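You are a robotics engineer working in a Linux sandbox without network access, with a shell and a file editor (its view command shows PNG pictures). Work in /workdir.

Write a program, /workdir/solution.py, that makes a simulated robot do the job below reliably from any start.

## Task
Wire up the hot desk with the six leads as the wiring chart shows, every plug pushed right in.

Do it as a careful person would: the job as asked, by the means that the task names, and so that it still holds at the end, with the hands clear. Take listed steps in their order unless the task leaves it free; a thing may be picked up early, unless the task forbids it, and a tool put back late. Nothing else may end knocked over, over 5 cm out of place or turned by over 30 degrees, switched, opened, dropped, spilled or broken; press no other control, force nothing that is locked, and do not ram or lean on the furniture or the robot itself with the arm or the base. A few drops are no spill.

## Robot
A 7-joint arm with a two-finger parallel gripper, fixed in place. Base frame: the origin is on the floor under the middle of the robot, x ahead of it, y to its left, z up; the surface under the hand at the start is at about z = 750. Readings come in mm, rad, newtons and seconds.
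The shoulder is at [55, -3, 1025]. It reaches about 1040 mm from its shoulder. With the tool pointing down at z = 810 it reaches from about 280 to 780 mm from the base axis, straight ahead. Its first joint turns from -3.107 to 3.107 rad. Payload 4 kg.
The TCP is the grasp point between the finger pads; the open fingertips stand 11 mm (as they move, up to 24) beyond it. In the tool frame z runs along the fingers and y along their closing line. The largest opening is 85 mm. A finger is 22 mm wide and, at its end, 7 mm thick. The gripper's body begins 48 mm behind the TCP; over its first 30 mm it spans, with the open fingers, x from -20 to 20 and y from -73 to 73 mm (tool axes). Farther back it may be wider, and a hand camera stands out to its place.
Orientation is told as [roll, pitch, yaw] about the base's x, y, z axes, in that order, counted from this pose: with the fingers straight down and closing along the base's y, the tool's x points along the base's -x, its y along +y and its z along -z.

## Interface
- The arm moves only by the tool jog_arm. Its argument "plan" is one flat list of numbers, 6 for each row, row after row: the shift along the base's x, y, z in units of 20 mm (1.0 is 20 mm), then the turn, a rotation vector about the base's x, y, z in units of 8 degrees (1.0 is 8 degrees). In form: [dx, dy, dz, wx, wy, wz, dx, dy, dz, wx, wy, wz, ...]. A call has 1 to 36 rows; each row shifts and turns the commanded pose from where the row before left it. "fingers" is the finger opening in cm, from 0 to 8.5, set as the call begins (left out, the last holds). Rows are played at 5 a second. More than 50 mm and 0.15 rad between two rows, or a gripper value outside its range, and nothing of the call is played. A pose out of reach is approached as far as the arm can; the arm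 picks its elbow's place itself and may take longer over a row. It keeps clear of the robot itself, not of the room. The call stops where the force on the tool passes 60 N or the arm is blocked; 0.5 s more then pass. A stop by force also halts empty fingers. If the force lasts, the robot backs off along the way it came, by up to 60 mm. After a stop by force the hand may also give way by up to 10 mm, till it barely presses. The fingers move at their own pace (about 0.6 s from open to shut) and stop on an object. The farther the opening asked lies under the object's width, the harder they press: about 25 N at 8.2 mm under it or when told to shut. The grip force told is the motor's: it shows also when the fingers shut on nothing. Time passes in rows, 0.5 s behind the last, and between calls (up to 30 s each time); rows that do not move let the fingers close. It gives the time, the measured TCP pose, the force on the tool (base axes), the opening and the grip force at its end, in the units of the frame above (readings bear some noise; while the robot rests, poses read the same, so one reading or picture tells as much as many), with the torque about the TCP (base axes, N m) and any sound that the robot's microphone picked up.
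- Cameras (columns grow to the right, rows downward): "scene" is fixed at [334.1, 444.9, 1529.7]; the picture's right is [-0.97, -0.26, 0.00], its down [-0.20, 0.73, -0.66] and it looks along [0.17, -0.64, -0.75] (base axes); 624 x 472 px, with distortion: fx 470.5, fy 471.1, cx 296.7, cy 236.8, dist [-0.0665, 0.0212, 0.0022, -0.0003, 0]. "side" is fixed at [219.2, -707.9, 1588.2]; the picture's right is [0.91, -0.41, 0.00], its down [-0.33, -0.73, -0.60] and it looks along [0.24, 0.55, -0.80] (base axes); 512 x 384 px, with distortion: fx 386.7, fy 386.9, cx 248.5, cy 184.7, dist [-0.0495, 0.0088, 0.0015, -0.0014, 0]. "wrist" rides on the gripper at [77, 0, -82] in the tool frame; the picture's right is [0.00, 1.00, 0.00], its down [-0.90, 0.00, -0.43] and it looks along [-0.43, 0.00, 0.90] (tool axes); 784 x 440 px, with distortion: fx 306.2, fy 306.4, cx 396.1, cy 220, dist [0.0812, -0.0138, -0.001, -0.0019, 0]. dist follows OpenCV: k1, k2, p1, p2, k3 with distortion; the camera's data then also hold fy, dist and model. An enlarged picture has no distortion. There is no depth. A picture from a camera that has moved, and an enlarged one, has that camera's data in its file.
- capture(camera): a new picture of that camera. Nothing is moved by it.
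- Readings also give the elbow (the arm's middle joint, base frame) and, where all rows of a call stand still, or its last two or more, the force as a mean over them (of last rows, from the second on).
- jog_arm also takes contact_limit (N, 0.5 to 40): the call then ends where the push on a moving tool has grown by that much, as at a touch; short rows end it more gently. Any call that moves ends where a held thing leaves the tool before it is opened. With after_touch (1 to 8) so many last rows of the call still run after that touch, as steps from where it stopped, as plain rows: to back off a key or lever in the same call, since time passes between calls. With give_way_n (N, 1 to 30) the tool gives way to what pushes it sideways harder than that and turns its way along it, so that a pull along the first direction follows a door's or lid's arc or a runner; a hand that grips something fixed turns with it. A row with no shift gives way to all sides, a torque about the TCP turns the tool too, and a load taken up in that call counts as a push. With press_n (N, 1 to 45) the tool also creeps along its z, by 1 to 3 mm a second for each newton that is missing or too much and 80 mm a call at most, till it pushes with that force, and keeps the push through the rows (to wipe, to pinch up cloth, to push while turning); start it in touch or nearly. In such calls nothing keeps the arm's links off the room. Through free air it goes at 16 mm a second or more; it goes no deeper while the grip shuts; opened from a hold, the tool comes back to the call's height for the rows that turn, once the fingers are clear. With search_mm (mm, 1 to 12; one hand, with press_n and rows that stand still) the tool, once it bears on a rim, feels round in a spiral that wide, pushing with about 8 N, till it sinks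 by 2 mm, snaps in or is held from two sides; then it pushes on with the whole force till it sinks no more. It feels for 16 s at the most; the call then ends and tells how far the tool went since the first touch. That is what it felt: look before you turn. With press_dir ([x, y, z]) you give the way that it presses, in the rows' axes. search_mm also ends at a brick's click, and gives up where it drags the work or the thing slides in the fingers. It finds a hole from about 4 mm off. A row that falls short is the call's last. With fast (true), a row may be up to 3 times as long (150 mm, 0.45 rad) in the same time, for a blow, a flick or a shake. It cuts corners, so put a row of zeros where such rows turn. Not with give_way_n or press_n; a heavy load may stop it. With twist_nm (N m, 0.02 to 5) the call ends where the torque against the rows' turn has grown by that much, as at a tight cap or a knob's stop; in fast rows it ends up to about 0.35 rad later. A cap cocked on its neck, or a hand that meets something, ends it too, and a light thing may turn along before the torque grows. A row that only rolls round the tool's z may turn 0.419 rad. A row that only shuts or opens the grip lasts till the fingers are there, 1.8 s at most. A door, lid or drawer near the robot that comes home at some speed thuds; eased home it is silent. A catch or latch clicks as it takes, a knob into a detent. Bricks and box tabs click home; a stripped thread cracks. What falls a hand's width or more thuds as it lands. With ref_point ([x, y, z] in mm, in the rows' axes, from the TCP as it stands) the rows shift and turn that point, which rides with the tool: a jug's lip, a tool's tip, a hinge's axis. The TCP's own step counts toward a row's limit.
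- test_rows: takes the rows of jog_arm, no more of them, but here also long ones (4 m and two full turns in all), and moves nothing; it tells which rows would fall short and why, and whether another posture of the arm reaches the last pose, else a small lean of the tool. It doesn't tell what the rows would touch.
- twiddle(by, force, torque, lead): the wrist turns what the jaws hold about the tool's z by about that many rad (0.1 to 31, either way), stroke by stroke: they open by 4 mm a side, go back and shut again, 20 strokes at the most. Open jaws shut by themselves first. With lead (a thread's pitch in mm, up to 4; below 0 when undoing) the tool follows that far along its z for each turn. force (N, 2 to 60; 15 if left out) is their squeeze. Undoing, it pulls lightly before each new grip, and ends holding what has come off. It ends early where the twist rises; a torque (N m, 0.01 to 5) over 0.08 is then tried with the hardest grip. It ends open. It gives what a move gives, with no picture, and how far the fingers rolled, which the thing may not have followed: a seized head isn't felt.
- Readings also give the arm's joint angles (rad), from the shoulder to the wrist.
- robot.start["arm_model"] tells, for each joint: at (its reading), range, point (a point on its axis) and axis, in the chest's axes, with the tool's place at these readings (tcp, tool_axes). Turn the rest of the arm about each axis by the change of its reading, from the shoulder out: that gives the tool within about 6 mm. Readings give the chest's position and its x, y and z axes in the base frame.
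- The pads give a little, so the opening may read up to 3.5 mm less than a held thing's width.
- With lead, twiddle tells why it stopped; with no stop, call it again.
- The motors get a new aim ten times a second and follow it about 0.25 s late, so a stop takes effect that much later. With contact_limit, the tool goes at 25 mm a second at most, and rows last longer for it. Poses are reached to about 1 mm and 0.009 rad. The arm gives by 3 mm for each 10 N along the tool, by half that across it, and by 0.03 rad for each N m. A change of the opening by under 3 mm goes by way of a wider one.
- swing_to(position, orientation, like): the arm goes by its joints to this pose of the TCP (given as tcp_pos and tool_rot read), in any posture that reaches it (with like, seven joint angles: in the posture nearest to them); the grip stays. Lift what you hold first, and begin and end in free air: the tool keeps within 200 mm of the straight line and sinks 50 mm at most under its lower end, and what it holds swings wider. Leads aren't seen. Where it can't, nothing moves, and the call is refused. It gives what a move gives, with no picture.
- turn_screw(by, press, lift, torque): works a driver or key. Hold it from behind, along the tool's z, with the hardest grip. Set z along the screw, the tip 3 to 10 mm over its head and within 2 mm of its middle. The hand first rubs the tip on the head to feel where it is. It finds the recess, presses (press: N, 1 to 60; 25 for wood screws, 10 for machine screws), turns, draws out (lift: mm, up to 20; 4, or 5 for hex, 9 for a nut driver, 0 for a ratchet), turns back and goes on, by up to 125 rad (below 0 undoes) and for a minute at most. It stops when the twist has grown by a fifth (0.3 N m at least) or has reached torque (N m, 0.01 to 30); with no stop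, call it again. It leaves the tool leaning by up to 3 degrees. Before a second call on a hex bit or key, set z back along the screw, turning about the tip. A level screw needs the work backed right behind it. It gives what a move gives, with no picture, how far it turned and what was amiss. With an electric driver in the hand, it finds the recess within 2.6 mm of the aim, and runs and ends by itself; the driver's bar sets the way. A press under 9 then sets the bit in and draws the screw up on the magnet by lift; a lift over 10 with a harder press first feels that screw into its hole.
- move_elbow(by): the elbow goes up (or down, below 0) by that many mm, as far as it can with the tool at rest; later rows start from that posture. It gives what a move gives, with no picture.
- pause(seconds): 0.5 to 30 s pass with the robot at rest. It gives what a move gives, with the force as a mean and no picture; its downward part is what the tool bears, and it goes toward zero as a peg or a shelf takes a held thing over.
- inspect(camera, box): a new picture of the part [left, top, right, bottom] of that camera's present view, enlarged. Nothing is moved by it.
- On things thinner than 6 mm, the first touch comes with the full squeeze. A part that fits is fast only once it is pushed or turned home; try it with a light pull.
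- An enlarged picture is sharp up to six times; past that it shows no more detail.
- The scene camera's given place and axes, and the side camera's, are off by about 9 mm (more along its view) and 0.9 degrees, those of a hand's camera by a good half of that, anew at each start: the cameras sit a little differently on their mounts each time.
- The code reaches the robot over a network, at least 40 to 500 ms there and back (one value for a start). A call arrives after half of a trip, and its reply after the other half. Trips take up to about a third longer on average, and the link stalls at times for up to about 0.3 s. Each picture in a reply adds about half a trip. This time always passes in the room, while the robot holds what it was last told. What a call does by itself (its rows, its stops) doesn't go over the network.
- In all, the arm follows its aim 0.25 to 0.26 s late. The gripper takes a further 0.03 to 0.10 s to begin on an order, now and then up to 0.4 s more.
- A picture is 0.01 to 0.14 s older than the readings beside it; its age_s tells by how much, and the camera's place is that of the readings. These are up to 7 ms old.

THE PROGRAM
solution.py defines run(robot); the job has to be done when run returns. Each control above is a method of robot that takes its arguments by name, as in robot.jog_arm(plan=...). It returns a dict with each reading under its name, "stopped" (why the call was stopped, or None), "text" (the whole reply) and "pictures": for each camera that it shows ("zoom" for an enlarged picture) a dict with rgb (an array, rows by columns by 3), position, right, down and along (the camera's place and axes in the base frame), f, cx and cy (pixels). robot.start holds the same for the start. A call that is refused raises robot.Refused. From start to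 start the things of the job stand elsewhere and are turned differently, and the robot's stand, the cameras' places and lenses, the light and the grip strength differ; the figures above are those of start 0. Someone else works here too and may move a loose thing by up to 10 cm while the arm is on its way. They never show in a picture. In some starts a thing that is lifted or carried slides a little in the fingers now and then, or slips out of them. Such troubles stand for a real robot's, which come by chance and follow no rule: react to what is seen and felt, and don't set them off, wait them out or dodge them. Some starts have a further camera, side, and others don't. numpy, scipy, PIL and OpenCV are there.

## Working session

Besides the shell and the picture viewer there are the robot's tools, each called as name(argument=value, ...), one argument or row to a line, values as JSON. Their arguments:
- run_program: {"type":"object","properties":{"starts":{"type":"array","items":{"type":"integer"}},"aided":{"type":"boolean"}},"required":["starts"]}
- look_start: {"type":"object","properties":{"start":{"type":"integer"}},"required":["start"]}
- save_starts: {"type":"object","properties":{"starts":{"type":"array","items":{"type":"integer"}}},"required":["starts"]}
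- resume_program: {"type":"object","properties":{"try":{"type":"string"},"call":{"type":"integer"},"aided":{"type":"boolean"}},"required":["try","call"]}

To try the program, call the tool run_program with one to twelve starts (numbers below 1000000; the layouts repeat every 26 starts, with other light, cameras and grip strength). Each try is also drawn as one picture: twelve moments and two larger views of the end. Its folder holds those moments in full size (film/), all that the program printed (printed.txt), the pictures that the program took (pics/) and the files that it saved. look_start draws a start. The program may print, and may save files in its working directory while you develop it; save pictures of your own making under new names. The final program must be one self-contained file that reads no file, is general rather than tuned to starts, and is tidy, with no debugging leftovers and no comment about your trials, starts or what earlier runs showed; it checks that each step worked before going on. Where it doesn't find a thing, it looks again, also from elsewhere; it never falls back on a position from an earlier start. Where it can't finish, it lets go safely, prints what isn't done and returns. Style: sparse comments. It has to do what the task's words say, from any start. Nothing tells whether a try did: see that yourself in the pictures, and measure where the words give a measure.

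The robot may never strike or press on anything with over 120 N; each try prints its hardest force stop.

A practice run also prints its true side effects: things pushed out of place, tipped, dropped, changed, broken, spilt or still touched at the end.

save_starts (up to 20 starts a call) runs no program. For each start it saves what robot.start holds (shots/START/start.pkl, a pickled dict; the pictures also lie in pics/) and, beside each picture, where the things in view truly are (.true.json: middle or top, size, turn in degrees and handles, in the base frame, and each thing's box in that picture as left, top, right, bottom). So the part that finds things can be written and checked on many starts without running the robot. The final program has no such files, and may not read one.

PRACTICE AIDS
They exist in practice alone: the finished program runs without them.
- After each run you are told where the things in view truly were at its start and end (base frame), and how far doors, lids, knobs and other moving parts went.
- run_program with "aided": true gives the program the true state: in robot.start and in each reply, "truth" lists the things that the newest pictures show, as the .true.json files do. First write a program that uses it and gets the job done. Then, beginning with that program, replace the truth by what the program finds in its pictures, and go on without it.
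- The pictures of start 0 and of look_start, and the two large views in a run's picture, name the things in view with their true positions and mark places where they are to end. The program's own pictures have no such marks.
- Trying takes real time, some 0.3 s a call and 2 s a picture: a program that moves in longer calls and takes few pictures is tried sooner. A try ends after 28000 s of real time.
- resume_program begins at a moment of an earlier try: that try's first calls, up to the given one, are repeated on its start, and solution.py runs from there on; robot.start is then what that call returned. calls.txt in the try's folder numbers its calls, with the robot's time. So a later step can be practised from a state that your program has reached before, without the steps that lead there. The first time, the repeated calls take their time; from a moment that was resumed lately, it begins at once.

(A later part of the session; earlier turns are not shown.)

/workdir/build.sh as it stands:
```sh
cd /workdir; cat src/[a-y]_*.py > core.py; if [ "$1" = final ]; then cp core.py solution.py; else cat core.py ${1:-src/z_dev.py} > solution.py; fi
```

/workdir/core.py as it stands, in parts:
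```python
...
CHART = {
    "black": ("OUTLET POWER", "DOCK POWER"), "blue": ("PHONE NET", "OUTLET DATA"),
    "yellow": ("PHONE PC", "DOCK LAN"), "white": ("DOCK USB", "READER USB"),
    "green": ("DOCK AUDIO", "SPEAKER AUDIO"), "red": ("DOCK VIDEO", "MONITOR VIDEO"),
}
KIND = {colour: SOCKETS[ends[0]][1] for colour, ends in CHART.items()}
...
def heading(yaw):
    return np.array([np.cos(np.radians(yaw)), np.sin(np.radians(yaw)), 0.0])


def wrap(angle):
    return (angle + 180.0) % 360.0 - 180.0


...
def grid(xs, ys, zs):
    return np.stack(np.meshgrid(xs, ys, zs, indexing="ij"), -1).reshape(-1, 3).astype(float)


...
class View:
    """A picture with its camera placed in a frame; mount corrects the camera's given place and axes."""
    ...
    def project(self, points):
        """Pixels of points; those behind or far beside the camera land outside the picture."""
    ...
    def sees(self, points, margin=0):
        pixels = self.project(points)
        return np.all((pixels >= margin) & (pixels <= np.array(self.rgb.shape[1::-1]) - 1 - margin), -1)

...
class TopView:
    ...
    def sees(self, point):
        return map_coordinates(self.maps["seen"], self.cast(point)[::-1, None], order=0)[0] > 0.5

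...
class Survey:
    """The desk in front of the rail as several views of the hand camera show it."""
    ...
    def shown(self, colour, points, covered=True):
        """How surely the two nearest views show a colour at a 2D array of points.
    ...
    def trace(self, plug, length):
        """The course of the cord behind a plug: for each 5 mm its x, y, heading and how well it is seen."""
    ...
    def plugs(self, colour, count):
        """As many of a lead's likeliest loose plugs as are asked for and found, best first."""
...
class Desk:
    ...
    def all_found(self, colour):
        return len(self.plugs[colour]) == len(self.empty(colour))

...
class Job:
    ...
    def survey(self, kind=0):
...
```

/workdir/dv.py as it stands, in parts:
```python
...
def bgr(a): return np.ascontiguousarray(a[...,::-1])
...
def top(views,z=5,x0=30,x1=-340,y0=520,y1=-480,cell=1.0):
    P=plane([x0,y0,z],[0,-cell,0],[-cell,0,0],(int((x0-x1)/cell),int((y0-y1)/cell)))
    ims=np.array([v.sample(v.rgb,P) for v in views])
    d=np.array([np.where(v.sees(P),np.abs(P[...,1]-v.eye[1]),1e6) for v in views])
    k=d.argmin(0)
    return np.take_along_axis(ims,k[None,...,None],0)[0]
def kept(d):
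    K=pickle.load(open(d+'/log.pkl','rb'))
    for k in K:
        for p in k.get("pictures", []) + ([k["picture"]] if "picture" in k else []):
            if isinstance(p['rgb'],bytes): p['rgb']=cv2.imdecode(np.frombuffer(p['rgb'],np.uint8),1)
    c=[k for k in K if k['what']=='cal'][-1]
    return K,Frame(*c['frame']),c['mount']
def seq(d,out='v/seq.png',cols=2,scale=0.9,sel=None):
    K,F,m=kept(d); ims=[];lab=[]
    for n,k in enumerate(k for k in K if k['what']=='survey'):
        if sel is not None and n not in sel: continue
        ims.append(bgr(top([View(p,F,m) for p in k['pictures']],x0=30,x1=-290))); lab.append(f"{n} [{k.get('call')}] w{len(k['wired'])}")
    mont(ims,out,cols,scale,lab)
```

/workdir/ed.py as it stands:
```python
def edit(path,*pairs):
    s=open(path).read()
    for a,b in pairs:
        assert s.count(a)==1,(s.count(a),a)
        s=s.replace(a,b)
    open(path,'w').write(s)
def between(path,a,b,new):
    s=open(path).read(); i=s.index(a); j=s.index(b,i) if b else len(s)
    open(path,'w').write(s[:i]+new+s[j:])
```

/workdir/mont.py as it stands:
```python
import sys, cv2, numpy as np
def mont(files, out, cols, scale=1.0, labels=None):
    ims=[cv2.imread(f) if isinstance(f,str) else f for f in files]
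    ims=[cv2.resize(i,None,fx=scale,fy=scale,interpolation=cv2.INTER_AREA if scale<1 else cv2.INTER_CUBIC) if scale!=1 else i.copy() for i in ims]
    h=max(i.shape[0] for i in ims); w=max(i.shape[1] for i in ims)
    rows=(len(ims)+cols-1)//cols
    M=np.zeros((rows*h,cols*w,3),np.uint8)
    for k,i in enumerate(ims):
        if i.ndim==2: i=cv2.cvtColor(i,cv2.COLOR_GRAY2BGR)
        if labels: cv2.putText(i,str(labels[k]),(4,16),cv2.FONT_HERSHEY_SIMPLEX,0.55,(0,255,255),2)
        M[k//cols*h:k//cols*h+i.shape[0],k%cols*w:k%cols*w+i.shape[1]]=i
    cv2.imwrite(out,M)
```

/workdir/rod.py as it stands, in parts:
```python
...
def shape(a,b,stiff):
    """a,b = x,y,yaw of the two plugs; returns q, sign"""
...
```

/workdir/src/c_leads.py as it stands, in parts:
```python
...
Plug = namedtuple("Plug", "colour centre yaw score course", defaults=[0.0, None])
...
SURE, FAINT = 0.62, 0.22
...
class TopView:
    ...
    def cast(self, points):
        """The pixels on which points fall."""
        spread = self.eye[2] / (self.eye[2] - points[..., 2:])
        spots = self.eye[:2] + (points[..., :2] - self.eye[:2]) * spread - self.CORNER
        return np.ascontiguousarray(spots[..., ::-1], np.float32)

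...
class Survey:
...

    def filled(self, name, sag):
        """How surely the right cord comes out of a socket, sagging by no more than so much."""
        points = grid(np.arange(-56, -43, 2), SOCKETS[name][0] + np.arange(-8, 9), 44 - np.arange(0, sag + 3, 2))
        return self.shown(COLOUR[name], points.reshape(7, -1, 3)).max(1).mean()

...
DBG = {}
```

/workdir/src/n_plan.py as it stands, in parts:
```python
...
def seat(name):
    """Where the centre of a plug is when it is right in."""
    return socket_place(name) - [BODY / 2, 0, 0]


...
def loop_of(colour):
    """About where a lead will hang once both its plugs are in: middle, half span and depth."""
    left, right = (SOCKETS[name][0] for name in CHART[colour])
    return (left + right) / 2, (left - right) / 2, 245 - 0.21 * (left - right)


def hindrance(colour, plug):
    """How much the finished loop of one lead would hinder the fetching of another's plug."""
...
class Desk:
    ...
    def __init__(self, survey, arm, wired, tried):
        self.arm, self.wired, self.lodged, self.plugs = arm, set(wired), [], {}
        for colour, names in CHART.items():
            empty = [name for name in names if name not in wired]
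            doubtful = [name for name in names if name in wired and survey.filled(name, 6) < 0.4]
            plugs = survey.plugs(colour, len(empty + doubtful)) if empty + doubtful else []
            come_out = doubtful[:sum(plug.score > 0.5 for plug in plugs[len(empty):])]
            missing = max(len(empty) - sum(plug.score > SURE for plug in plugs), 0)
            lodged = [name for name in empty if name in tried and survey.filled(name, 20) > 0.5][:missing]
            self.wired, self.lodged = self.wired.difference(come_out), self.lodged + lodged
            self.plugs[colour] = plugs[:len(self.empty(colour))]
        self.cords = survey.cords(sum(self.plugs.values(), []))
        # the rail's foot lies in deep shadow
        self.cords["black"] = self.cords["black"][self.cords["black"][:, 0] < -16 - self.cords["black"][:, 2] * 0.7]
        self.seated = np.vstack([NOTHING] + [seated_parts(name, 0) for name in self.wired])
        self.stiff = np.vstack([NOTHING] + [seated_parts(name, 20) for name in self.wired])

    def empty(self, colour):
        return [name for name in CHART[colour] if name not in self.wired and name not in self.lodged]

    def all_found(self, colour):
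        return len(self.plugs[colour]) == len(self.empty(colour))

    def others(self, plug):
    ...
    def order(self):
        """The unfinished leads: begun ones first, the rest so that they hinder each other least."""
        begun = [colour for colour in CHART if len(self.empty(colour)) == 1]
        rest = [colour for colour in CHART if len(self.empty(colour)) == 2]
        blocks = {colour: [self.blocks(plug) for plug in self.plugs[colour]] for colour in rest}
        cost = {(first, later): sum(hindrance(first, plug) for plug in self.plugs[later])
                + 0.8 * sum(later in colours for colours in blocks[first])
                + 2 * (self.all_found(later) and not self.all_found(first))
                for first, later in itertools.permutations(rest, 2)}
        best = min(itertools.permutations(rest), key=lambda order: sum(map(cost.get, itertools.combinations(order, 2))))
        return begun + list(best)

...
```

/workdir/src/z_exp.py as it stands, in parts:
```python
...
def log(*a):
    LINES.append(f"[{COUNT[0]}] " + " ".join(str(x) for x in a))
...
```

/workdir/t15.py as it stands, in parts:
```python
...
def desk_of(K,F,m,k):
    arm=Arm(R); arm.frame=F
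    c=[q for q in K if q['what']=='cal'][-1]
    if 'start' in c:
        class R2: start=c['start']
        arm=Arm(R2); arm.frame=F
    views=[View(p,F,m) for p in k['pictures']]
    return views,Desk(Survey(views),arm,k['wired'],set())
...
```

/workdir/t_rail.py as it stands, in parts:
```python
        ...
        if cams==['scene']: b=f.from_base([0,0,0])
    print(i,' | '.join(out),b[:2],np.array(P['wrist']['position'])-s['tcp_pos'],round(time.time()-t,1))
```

View /workdir/v/seq.png

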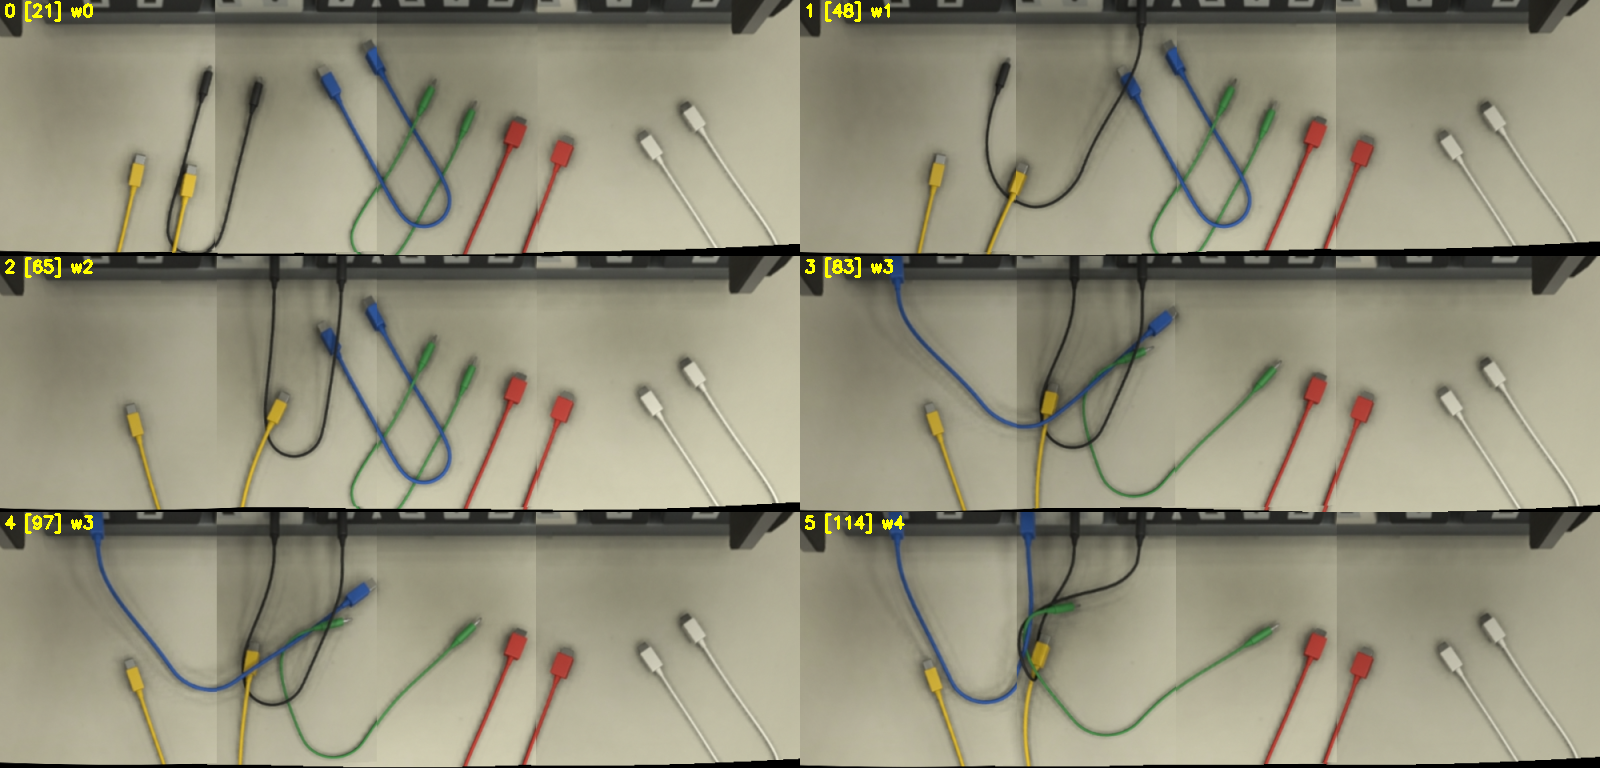

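```bash
cd /workdir && cat > ov.py <<'E'
from dv import *
import re,os
runs={}
for d in sorted(glob.glob('runs/0[12]*_start*')):
    n=int(d.split('/')[1][:3])
    if n in (17,20,21) or n>=27:
        runs.setdefault(int(d.split('start')[1])%26,[]).append(d)
ims=[];lab=[]
for k in range(26):
    d=runs[k][-1]
    K,F,m=kept(d); s=[x for x in K if x['what']=='survey'][0]
    ims.append(bgr(top([View(p,F,m) for p in s['pictures']],x0=5,x1=-290,y0=480,y1=-420)))
    st=[]
    for r in runs[k]:
        t=open(r+'/log.txt').read(); l=t.split('\n')[-1]
        g=re.search(r'wired (\d+) pulls (\d+) setbacks (\d+)',l); st.append(('' if g[1]=='12' else 'F')+g[2]+'/'+g[3])
    seen=[]
    for c in re.findall(r'PLUG (\w+)',t):
        if c not in seen: seen.append(c)
    lab.append(f"{k} "+''.join({'black':'K','blue':'B'}.get(c,c[0].upper()) for c in seen)+' '+' '.join(st))
mont(ims,'v/seq.png',4,0.52,lab); print(lab)
E
python3 ov.py
```

```text
['0 RBKYGW 0/0', '1 BKYGWR 8/0 6/0', '2 BKYRGW 2/0', '3 RBKYGW 1/0 2/0', '4 KBYGWR F16/23 6/0', '5 KBYRGW 5/0 1/0', '6 BKYRGW 3/0 3/1', '7 KBGWRY 3/1', '8 RGKYBW 4/1 5/2', '9 RBKYGW F1/0 F15/22 9/3', '10 BKYRGW 4/0 1/0', '11 BKRGYW 1/0 1/0', '12 KBRGWY 6/0 9/1', '13 KYBGRW 1/0 4/0', '14 KBRGYW 11/0 12/7 F6/0', '15 KYBGWR 4/0 3/0', '16 BKYGWR 2/0 2/0', '17 BKRGYW F21/40 1/0', '18 BKYRGW 0/1 0/0', '19 BKYWRG 3/1 4/1', '20 KYBRGW 0/0 1/2', '21 KBYGWR 2/0', '22 BKYGWR 3/0', '23 KYBWRG 3/2 F1/2 3/0', '24 BKYRGW 3/0', '25 KRGBYW 2/0']
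```

View /workdir/v/seq.png

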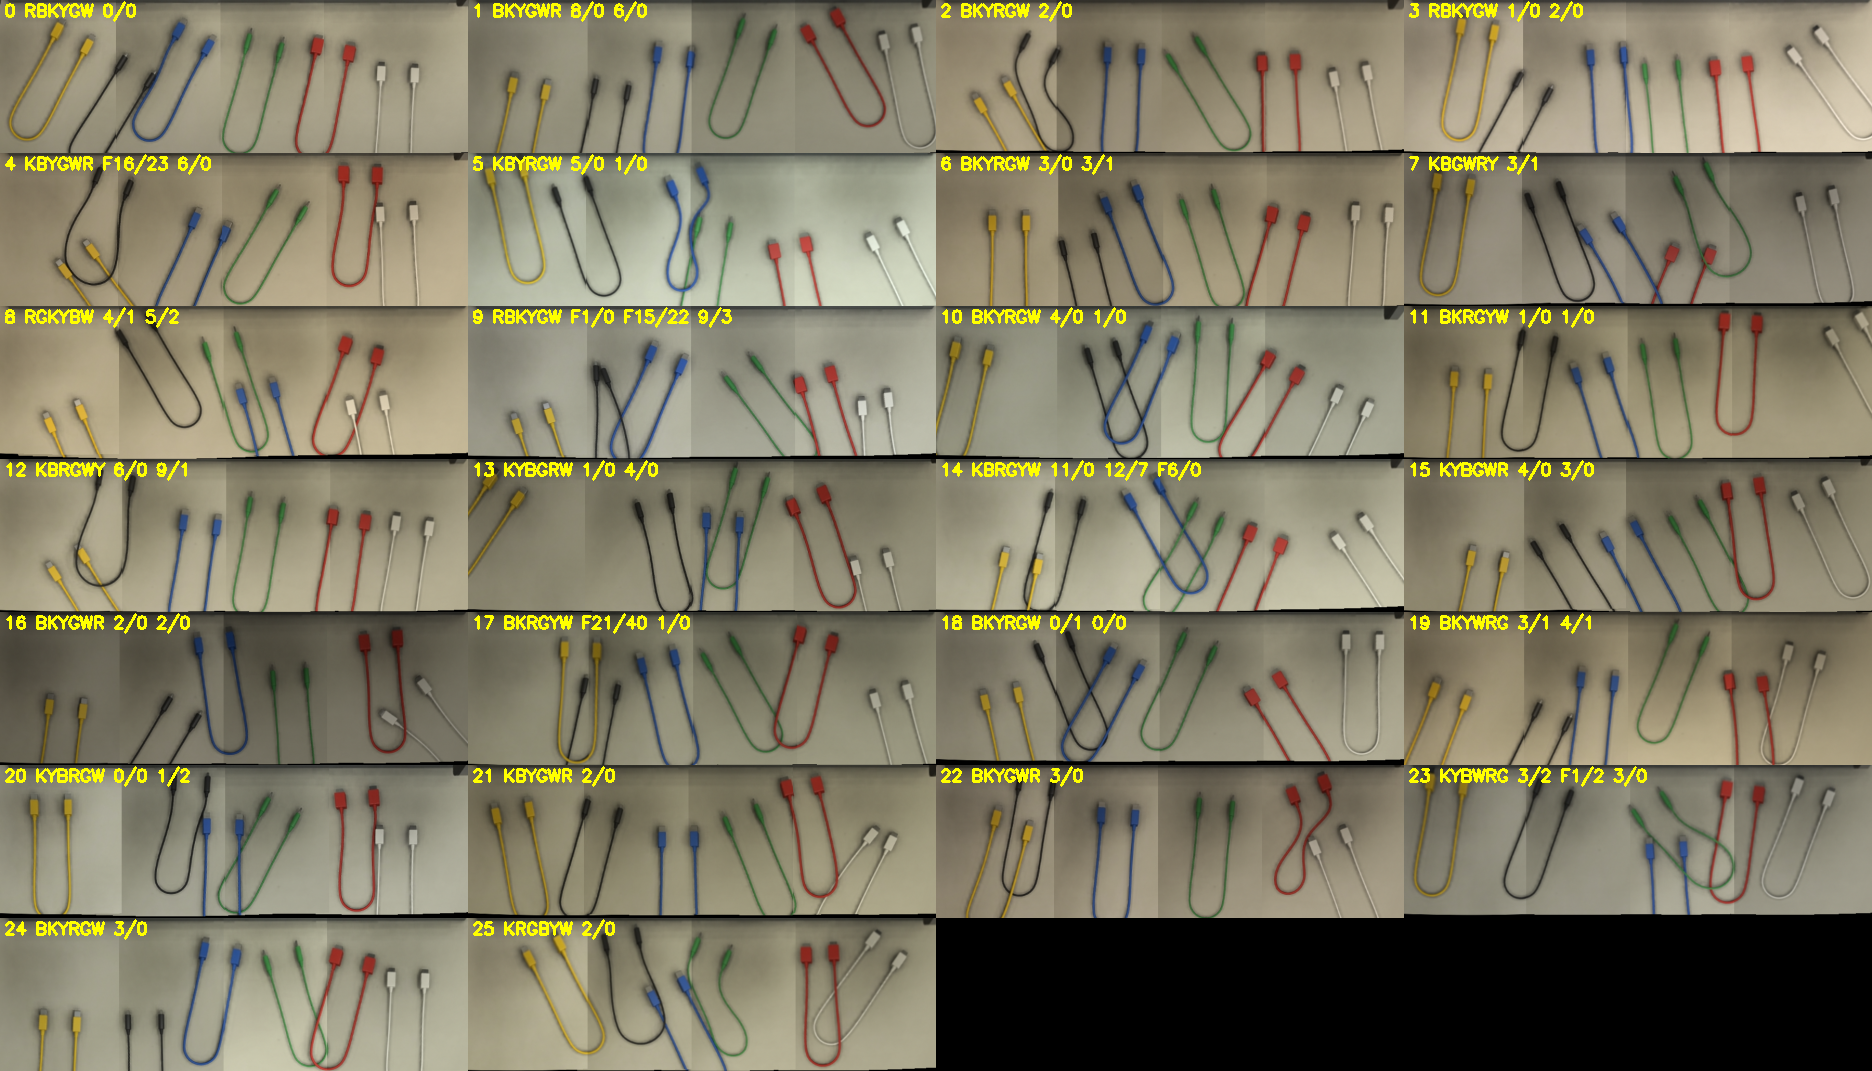

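```bash
cd /workdir && cat > cz.py <<'E'
from dv import *
import sys
d=sys.argv[1]; K,F,m=kept(d); S=[k for k in K if k['what']=='survey']
ims=[];lab=[]
for n,x,y,z in eval(sys.argv[2]):
    V=[View(p,F,m) for p in S[n]['pictures']]; P=np.array([x,y,z],float)
    V=sorted([v for v in V if v.sees(P,10)],key=lambda v:abs(v.eye[1]-y))[:2]
    for v in V:
        c,r=v.project(P).astype(int); im=cv2.copyMakeBorder(v.rgb,90,90,90,90,0)[r+90-70:r+90+70,c+90-90:c+90+90]
        ims.append(bgr(cv2.resize(im,None,fx=2.5,fy=2.5,interpolation=cv2.INTER_CUBIC))); lab.append(f"{n} eye {v.eye.round()}")
mont(ims,'v/seq.png',4,1,lab)
E
python3 cz.py runs/027_start14 "[(7,-110,200,10),(8,-60,160,25),(9,-60,160,25),(23,-60,160,25)]"
```

```text
(no output)
```

View /workdir/v/seq.png

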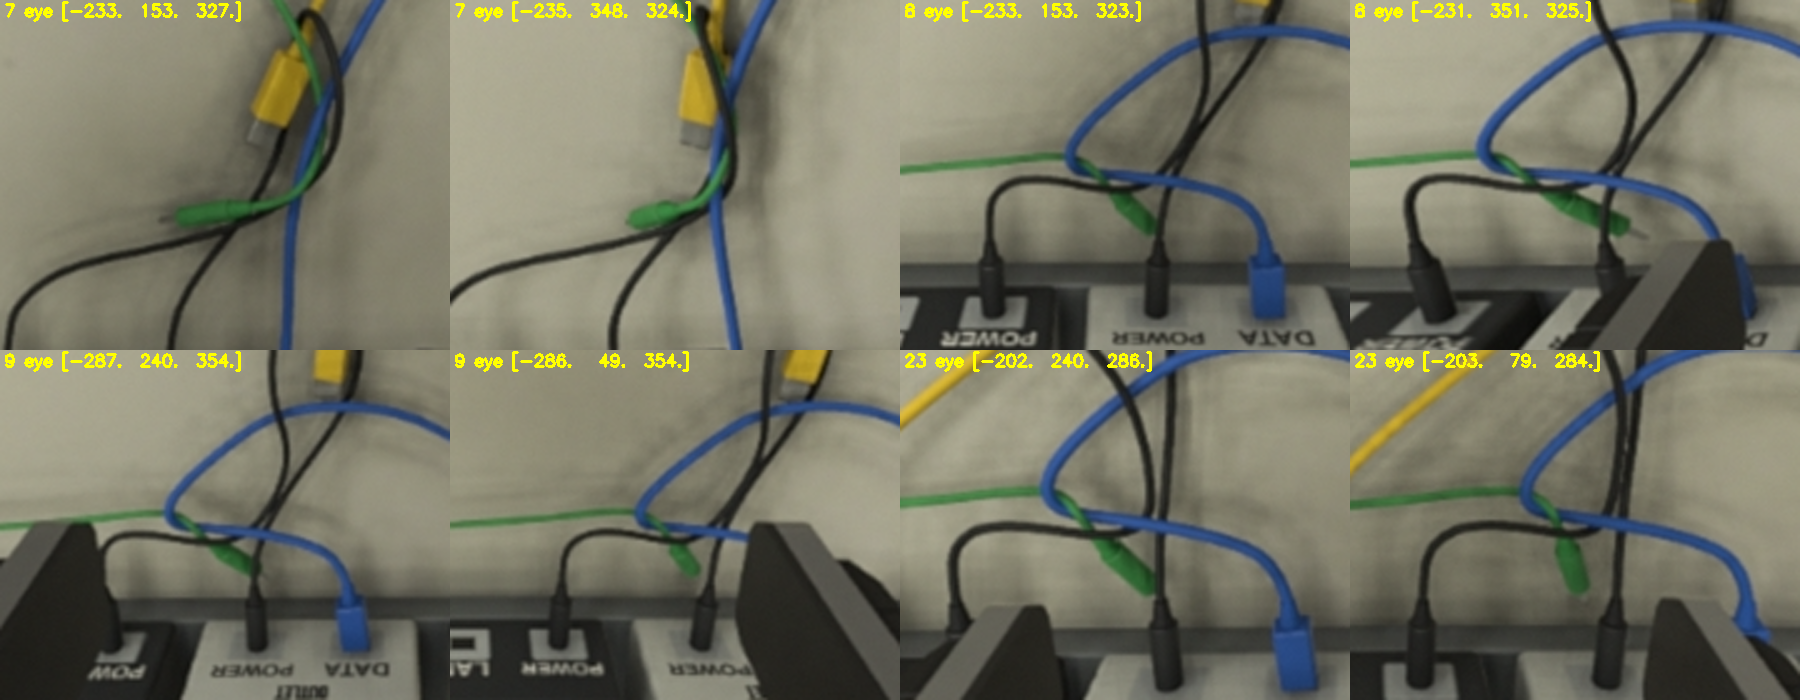

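```bash
cd /workdir && cat t18.py | head -30; cat > t19.py <<'E'
from dv import *
import re,sys
runs={}
for d in sorted(glob.glob('runs/0[12]*_start*')):
    n=int(d.split('/')[1][:3])
    if n in (17,20,21) or n>=27:
        runs.setdefault(int(d.split('start')[1])%26,[]).append(d)
def job(k):
    out=[]
    for d in runs[k][-2:]:
        K,F,m=kept(d); s=[x for x in K if x['what']=='survey'][0]
        S=Survey([View(p,F,m) for p in s['pictures']])
        P={c:S.plugs(c,2) for c in CHART}; res={}
        for a in CHART:
            for p in P[a]:
                c=S.trace(p,215); c=c[:np.argmax(np.cumsum(c[:,3]-0.3))+1]
                line=np.vstack([p.centre[:2]+heading(p.yaw)[:2]*14,c[:,:2]])
                pts=np.linspace(line[:-1],line[1:],5,endpoint=False,axis=1)
                pts=np.concatenate([pts,np.full(pts.shape[:2]+(1,),7.0)],-1)
                for b in CHART:
                    if b!=a:
                        v=S.shown(b,pts,covered=True)*(1-S.shown(a,pts,covered=False))
                        res[b,a]=res.get((b,a),0)+v.sum()
        out.append(f"{k} "+' '.join(f"{b}>{a}:{v:.1f}" for (b,a),v in res.items() if v>0.3))
    return '\n'.join(out)
from multiprocessing import Pool
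with Pool(2) as p: print('\n'.join(p.map(job,range(26))))
E
python3 t19.py
```

```text
import sys
from t15 import *
d=sys.argv[1]; K,F,m=kept(d); S=[k for k in K if k['what']=='survey']
for n in eval(sys.argv[2]):
    views,D=desk_of(K,F,m,S[n]); order=D.order(); print(n,order)
    c=sys.argv[3] if len(sys.argv)>3 else order[0]
    for slack in (0,3,8,20):
        for p,name in D.pairs(c):
            g=D.grasp(p,name,slack); q=D.pull(p,name,slack,[])
            print('  ',slack,c,p.centre[:2],round(p.yaw),name,g and f"GRASP lean {np.degrees(np.arccos(-g.axes[2,2])):.0f} op {g.opening} aside {g.aside}",q and DBG['pull'])
0 blue>black:0.5 white>black:0.5 red>yellow:14.5
1 white>black:0.7 red>yellow:6.2
1 white>black:1.3 red>yellow:5.8
2 yellow>black:7.6 red>black:1.1 red>yellow:3.9
3 blue>black:0.5 red>yellow:17.4
3 blue>black:0.6 red>yellow:17.1
4 yellow>black:3.6 white>black:3.3 red>black:0.4 black>yellow:2.5 red>yellow:1.9
4 yellow>black:5.3 white>black:2.0 red>black:0.7 black>yellow:2.3 red>yellow:1.9
5 white>black:1.2 red>yellow:16.0 black>green:0.5 blue>green:16.2
5 red>yellow:16.2 black>green:1.0 blue>green:16.8
6 white>black:3.7 red>yellow:7.6
6 white>black:2.3 red>yellow:7.2
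7 white>black:1.3 red>yellow:15.7 black>green:1.8 yellow>green:5.8 red>green:9.4 blue>red:6.4 green>red:0.7
8 yellow>black:0.6 white>black:9.4 red>yellow:3.4 white>red:2.7
8 yellow>black:0.7 white>black:9.0 red>yellow:2.1 white>red:3.3
9 white>black:1.9 black>blue:3.3 red>yellow:1.5 black>green:7.2 yellow>green:3.1 red>green:2.5
9 white>black:1.2 black>blue:3.0 red>yellow:1.7 black>green:0.8
10 blue>black:39.2 white>black:1.3 red>yellow:15.8
10 blue>black:38.3 white>black:2.0 red>yellow:16.7 yellow>red:0.4
11 white>black:1.5 red>yellow:10.2
11 white>black:1.1 red>yellow:11.3
12 yellow>black:9.5 red>black:1.2 black>yellow:2.4 red>yellow:3.5
12 yellow>black:10.4 red>black:1.3 black>yellow:2.7 red>yellow:3.9
13 white>black:4.2 red>yellow:16.7 black>green:4.7 blue>green:8.5
13 white>black:14.1 red>yellow:16.8 black>green:6.8 blue>green:9.4
14 yellow>black:15.3 white>black:3.3 red>black:1.7 green>blue:1.1 red>yellow:3.5 black>green:1.0 blue>green:14.5
14 yellow>black:18.6 white>black:2.6 red>black:2.2 green>blue:0.9 red>yellow:4.2 black>green:0.9 blue>green:15.6
15 white>black:1.4 red>yellow:3.2 black>green:5.2 yellow>green:5.0 red>green:22.2
15 white>black:1.8 red>yellow:2.7 black>green:5.6 yellow>green:5.2 red>green:22.1
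16 blue>black:0.6 white>black:0.7 red>yellow:2.9 red>white:5.7
16 blue>black:0.5 white>black:1.2 red>yellow:2.3 red>white:6.0
17 yellow>black:5.8 white>black:3.4 red>black:0.9 red>yellow:7.5 black>green:3.1 yellow>green:2.0 red>green:11.2
17 yellow>black:5.5 white>black:2.1 red>black:0.8 red>yellow:8.4 black>green:3.2 yellow>green:2.2 red>green:11.6
18 blue>black:15.2 white>black:5.8 red>yellow:8.7
18 blue>black:14.8 white>black:4.5 red>yellow:4.1
19 blue>black:0.7 white>black:6.0 red>yellow:11.4 blue>white:0.6 red>white:8.2
19 blue>black:0.7 white>black:3.2 red>yellow:8.9 blue>white:0.9 red>white:8.6
20 blue>black:0.5 white>black:2.7 red>yellow:10.0 black>green:1.5 blue>green:14.5
20 blue>black:0.4 white>black:2.6 red>yellow:6.8 black>green:1.7 blue>green:14.5
21 white>black:7.4 red>yellow:13.5 black>white:1.8 blue>white:0.5 red>white:18.5
22 yellow>black:6.8 white>black:18.8 red>black:0.9 red>yellow:12.2 black>red:0.7
23 green>blue:1.8 red>yellow:28.8 yellow>red:2.3 green>red:3.9
23 green>blue:1.9 red>yellow:29.6 yellow>red:2.8 green>red:3.9
24 white>black:0.6 red>yellow:3.2 black>green:1.8 yellow>green:1.5 red>green:7.0
25 black>blue:4.4 red>yellow:9.7 red>white:10.6
```

```bash
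cd /workdir && python3 - <<'E'
from ed import *
edit('src/c_leads.py', ("""    def filled(self, name, sag):
""", """    def far_end(self, plug):
        \"\"\"A guess at a lead's other plug, from where the cord behind this one is last seen; it scores 0.\"\"\"
        course = self.trace(plug, 420)
        course = course[np.argmax(np.cumsum(course[:, 3] - 0.3))::-1] + [0, 0, 180, 0]
        if len(course) < 20:
            return None
        return Plug(plug.colour, np.r_[course[0, :2], plug.centre[2] * 0 + KIND[plug.colour].height / 2], wrap(course[2, 2]), 0.0, course[4:36])

    def lying_on(self, plug):
        \"\"\"The colours of the leads that lie across the cord behind a plug.\"\"\"
        course = plug.course[:np.argmax(np.cumsum(plug.course[:, 3] - 0.3)) + 2]
        spots = np.linspace(course[:-1, :2], course[1:, :2], 5, endpoint=False).reshape(-1, 1, 2)
        points = np.concatenate([spots, np.full_like(spots[..., :1], 5)], -1)
        top = min(self.tops, key=lambda top: abs(top.eye[1] - points[..., 1].mean()))
        seen = np.array([cv2.remap(top.maps[colour], top.cast(points), None, cv2.INTER_LINEAR) for colour in CHART])
        covered = ((seen == seen.max(0)) & (seen > 0.25)).sum((1, 2))
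        DBG["on"] = {c: n for c, n in zip(CHART, covered) if n and c != plug.colour}
        return {colour for colour, length in zip(CHART, covered) if length > 1} - {plug.colour}

    def filled(self, name, sag):
"""))
E
bash build.sh; python3 - <<'E'
import re
s=open('/workdir/t19.py').read()
i=s.index("        for a in CHART:"); j=s.index("    return '\\n'.join(out)")
s=s[:i]+"""        for a in CHART:
            for p in P[a]:
                S.lying_on(p)
                for b,n in DBG['on'].items(): res[b,a]=res.get((b,a),[])+[int(n)]
        out.append(f"{k} "+' '.join(f"{b}>{a}:{v}" for (b,a),v in res.items()))
"""+s[j:].replace("'\\n'.join(out)","' | '.join(out)")
open('/workdir/t19.py','w').write(s)
E
cd /workdir; python3 t19.py
```

```text
0 
1  | 1 
2 
3  | 3 
4 black>yellow:[3] | 4 black>yellow:[3]
5 black>green:[1] blue>green:[20] | 5 blue>green:[20]
6  | 6 
7 yellow>green:[13] blue>red:[7]
8 white>red:[6] | 8 white>red:[6]
9 black>blue:[3] | 9 black>blue:[3]
10 blue>black:[23, 21] | 10 blue>black:[22, 20]
11  | 11 
12 black>yellow:[3] | 12 black>yellow:[2]
13  | 13 
14 green>blue:[2] blue>green:[6, 12] | 14 green>blue:[1] blue>green:[7, 13]
15 black>green:[1] yellow>green:[4] red>green:[19] | 15 black>green:[2] yellow>green:[4] red>green:[18]
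16 red>white:[7] | 16 red>white:[7]
17 yellow>black:[8] black>green:[2] red>green:[9] | 17 yellow>black:[7] black>green:[2] red>green:[9]
18 blue>black:[8, 9] | 18 blue>black:[8, 8]
19 red>white:[10] | 19 red>white:[11]
20 blue>green:[13] | 20 blue>green:[12]
21 red>white:[23]
22 
23 green>blue:[3] yellow>red:[3] green>red:[2] | 23 green>blue:[3] yellow>red:[4] green>red:[2]
24 black>green:[1] red>green:[9]
25 black>blue:[5] red>white:[8]
```

```bash
cd /workdir && python3 - <<'E'
from ed import *
between('src/c_leads.py', "    def lying_on(self, plug):", "    def filled(self, name, sag):", '''    def lying_on(self, plug):
        """The colours of the leads that lie across the cord behind a plug."""
        course = plug.course[:np.argmax(np.cumsum(plug.course[:, 3] - 0.3)) + 2]
        spots = np.linspace(course[:-1, :2], course[1:, :2], 5, endpoint=False).reshape(-1, 1, 2)
        around = grid(np.arange(-6, 7, 1.5), np.arange(-6, 7, 1.5), [3])
        points, near = np.pad(spots, [(0, 0), (0, 0), (0, 1)]) + around, np.linalg.norm(around[:, :2], axis=1) < 2
        top = min(self.tops, key=lambda top: abs(top.eye[1] - points[..., 1].mean()))
        seen = {colour: cv2.remap(top.maps[colour], top.cast(points), None, cv2.INTER_LINEAR) for colour in CHART}
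        own = seen.pop(plug.colour)[:, near].max(1)
        hidden = own < 0.6 * np.median(own)
        DBG["on"] = {c: (hidden & (t.max(1) > 0.5)).sum() for c, t in seen.items() if (hidden & (t.max(1) > 0.5)).any()}
        return {colour for colour, tint in seen.items() if np.any(tint[hidden] > 0.5)}

''')
E
bash build.sh; python3 t19.py
```

```text
0 
1  | 1 
2 black>yellow:[3]
3  | 3 
4 black>yellow:[1] | 4 black>yellow:[1]
5 black>green:[7] blue>green:[26] | 5 black>green:[4] blue>green:[26]
6  | 6 
7 black>green:[1] red>green:[1] black>red:[2] blue>red:[7]
8 white>red:[6] | 8 white>red:[6]
9 black>blue:[1] | 9 black>blue:[1]
10 blue>black:[15, 13] | 10 blue>black:[16, 14]
11 black>white:[4] | 11 
12  | 12 
13  | 13 
14 green>blue:[4] black>yellow:[1] black>green:[1, 4] blue>green:[8, 12] | 14 green>blue:[4] black>yellow:[4] black>green:[3] blue>green:[9, 13]
15 black>green:[4] yellow>green:[1] red>green:[25] | 15 black>green:[5] yellow>green:[1] red>green:[24]
16 red>white:[12] | 16 red>white:[11]
17 yellow>black:[4] black>green:[4] red>green:[10] | 17 yellow>black:[5] black>green:[5] red>green:[10]
18 blue>black:[6, 6] | 18 blue>black:[6, 7]
19 red>white:[19] | 19 red>white:[17] white>red:[1]
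20 green>blue:[1] blue>green:[15] | 20 black>blue:[1] green>blue:[5] blue>green:[14]
21 red>white:[45]
22 
23 green>blue:[5] green>red:[4] | 23 green>blue:[5] green>red:[4]
24 black>green:[9] red>green:[10]
25 black>blue:[3] red>white:[12]
```

```bash
cd /workdir && cat t15.py | head -20; python3 - <<'E'
from ed import *
edit('src/c_leads.py', ('''        DBG["on"] = {c: (hidden & (t.max(1) > 0.5)).sum() for c, t in seen.items() if (hidden & (t.max(1) > 0.5)).any()}
        return {colour for colour, tint in seen.items() if np.any(tint[hidden] > 0.5)}
''', '''        return {colour for colour, tint in seen.items() if np.sum(hidden & (tint.max(1) > 0.5)) > 1}
'''),
('''        if len(course) < 20:
            return None
        return Plug(plug.colour, np.r_[course[0, :2], plug.centre[2] * 0 + KIND[plug.colour].height / 2], wrap(course[2, 2]), 0.0, course[4:36])
''', '''        if len(course) < 20:
            return None
        centre = np.r_[course[0, :2], KIND[plug.colour].height / 2]
        return Plug(plug.colour, centre, wrap(course[2, 2]), 0.0, course[4:36])
'''))
edit('src/n_plan.py', ('''            self.plugs[colour] = plugs[:len(self.empty(colour))]
''', '''            self.plugs[colour] = self.completed(survey, colour, plugs[:len(self.empty(colour))])
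        self.covering = {colour: set().union(*map(survey.lying_on, plugs)) for colour, plugs in self.plugs.items()}
'''),
('''    def empty(self, colour):
''', '''    def completed(self, survey, colour, plugs):
        """The plugs found, with a guess from its cord's course for one that is hidden or barely seen."""
        sure = [plug for plug in plugs if plug.score > SURE]
        known = sure + [Plug(colour, seat(name), 0.0) for name in CHART[colour] if name in self.wired]
        faint = plugs[len(sure):]
        if len(known) != 1 or len(sure) == len(self.empty(colour)) or (faint and faint[0].score > 0.35):
            return plugs
        guess = survey.far_end(known[0])
        if guess is None or (faint and np.linalg.norm(guess.centre - faint[0].centre) < 50):
            return plugs
        return sure + [guess]

    def empty(self, colour):
'''),
('''        return len(self.plugs[colour]) == len(self.empty(colour))
''', '''        return sum(plug.score > 0 for plug in self.plugs[colour]) == len(self.empty(colour))
'''),
('''        cost = {(first, later): sum(hindrance(first, plug) for plug in self.plugs[later])
''', '''        ways = {colour: sum(loop_of(colour)[0] - plug.centre[1] for plug in self.plugs[colour]) / 2 for colour in rest}
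        cost = {(first, later): sum(hindrance(first, plug) for plug in self.plugs[later])
                + DBG.get("w", 1) * np.clip(abs(ways[first]) / 100 - 1, 0, 1.5) * (later in self.covering[first])
'''))
E
bash build.sh; cat > t20.py <<'E'
from t15 import *
runs={}
for d in sorted(glob.glob('runs/0[12]*_start*')):
    n=int(d.split('/')[1][:3])
    if n in (17,20,21) or n>=27:
        runs.setdefault(int(d.split('start')[1])%26,[]).append(d)
ab=lambda o:''.join({'black':'K','blue':'B'}.get(c,c[0].upper()) for c in o)
def job(k):
    d=runs[k][-1]; K,F,m=kept(d); s=[x for x in K if x['what']=='survey'][0]
    views,D=desk_of(K,F,m,s); core.DBG['w']=0; a=ab(D.order()); core.DBG['w']=1; b=ab(D.order())
    return f"{k} {a} {b if a!=b else ''} "+' '.join(f"{ab(v)}>{ab([c])}" for c,v in D.covering.items() if v)
from multiprocessing import Pool
with Pool(2) as p: print('\n'.join(p.map(job,range(26))))
E
python3 t20.py
```

```text
import sys
from dv import *
from t12 import draw,px
core.log=lambda *a:None
class R: start=pickle.load(open('shots/0/start.pkl','rb'))
def desk_of(K,F,m,k):
    arm=Arm(R); arm.frame=F
    c=[q for q in K if q['what']=='cal'][-1]
    if 'start' in c:
        class R2: start=c['start']
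        arm=Arm(R2); arm.frame=F
    views=[View(p,F,m) for p in k['pictures']]
    return views,Desk(Survey(views),arm,k['wired'],set())
if __name__=='__main__':
  d=sys.argv[1]; sel=eval(sys.argv[2]) if len(sys.argv)>2 else None
  K,F,m=kept(d); ims=[];lab=[]
  for n,k in enumerate(k for k in K if k['what']=='survey'):
    if sel is not None and n not in sel: continue
    t0=time.time(); views,D=desk_of(K,F,m,k); t1=time.time()
    order=D.order(); t2=time.time()
0 RBKYGW  
1 BKYGWR  
2 BKYRGW  K>Y
3 RGBKYW  
4 KWYBRG  
5 KBYRGW  KB>G
6 BKYRGW  
7 KBYGRW  KB>R
8 RGKYBW  W>R
9 KBYRGW  
10 BKYRGW  B>K
11 BKRGYW  
12 KRBYGW  
13 KYBGRW  
14 KYBRGW KYRGBW G>B K>Y KB>G
15 KYBGWR  KR>G
16 BKYGWR  R>W
17 BKRGYW  Y>K KR>G
18 BKYRGW  B>K
19 BKYWRG BKYRWG R>W
20 KYBRGW KYRGBW G>B B>G
21 KBYGWR KBYRGW R>W
22 BKYGWR  
23 KYBGWR KGYBWR G>B G>R
24 BKYRGW  KR>G
25 KRGBYW  K>B R>W
```

```bash
cd /workdir && cat > t21.py <<'E'
from t15 import *
def job(a):
    d=a; K,F,m=kept(d); out=[]
    for n,s in enumerate(x for x in K if x['what']=='survey'):
        views,D=desk_of(K,F,m,s)
        for c,P in D.plugs.items():
            if D.empty(c) and (not D.all_found(c) or min(p.score for p in P)<0.4):
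                out.append(f"{d[5:]} s{n} {c} need {len(D.empty(c))} "+str([(int(p.centre[0]),int(p.centre[1]),int(p.yaw),round(p.score,2)) for p in P]))
    return '\n'.join(out)
from multiprocessing import Pool
with Pool(2) as p: print('\n'.join(x for x in p.map(job,sorted(glob.glob(sys.argv[1])),1) if x))
E
time python3 t21.py "runs/027_start*"
```

```text
027_start10 s7 white need 2 [(-167, -290, -25, 0.83), (-282, -236, 151, 0.0)]
027_start14 s8 green need 1 [(-73, 131, 96, 0.0)]
027_start14 s9 green need 1 [(-23, -157, 90, 0.27)]
027_start14 s10 green need 1 [(-63, 128, 105, 0.0)]
027_start14 s11 green need 1 [(-23, -158, 90, 0.25)]
027_start14 s12 green need 1 [(-74, 127, 111, 0.0)]
027_start14 s13 green need 1 [(-23, -159, 90, 0.23)]
027_start14 s14 green need 1 [(-61, 128, 93, 0.0)]
027_start14 s15 green need 1 [(-66, 129, 84, 0.0)]
027_start14 s16 green need 1 [(-71, 52, 132, 0.0)]
027_start14 s17 green need 1 [(-23, -160, 91, 0.26)]
027_start14 s18 green need 1 [(-78, 128, 87, 0.0)]
027_start14 s19 green need 1 [(-23, -157, 93, 0.26)]
027_start14 s20 green need 1 [(-64, 130, 87, 0.0)]
027_start14 s21 green need 1 [(-63, 127, 84, 0.0)]
027_start14 s22 green need 1 [(-23, -159, 90, 0.29)]
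027_start14 s23 green need 1 [(-84, 132, 126, 0.0)]
027_start14 s24 green need 1 [(-64, 128, 78, 0.0)]
027_start14 s25 green need 1 [(-23, -159, 91, 0.27)]
027_start14 s26 green need 1 [(-77, 129, 93, 0.0)]
027_start14 s27 green need 1 [(-23, -158, 90, 0.29)]
027_start14 s28 green need 1 [(-82, 133, 129, 0.0)]
027_start14 s29 green need 1 [(-77, 130, 93, 0.0)]
027_start14 s30 green need 1 []
027_start14 s31 green need 1 [(-80, 129, 126, 0.0)]
027_start14 s32 green need 1 [(-65, 127, 96, 0.0)]
027_start23 s7 green need 2 [(-116, 29, -75, 0.71), (-114, 77, -108, 0.37)]
027_start23 s8 green need 2 [(-116, 29, -75, 0.71), (-114, 77, -108, 0.37)]
027_start23 s9 green need 2 [(-116, 29, -75, 0.73), (-114, 78, -105, 0.4)]
027_start23 s10 green need 2 [(-116, 30, -74, 0.75), (-106, 247, -8, 0.0)]
027_start23 s11 green need 2 [(-115, 30, -75, 0.72), (-106, 246, -9, 0.0)]
027_start23 s12 green need 1 [(-131, 130, -161, 0.33)]
real	4m39.904s
user	8m44.589s
sys	0m14.908s
```

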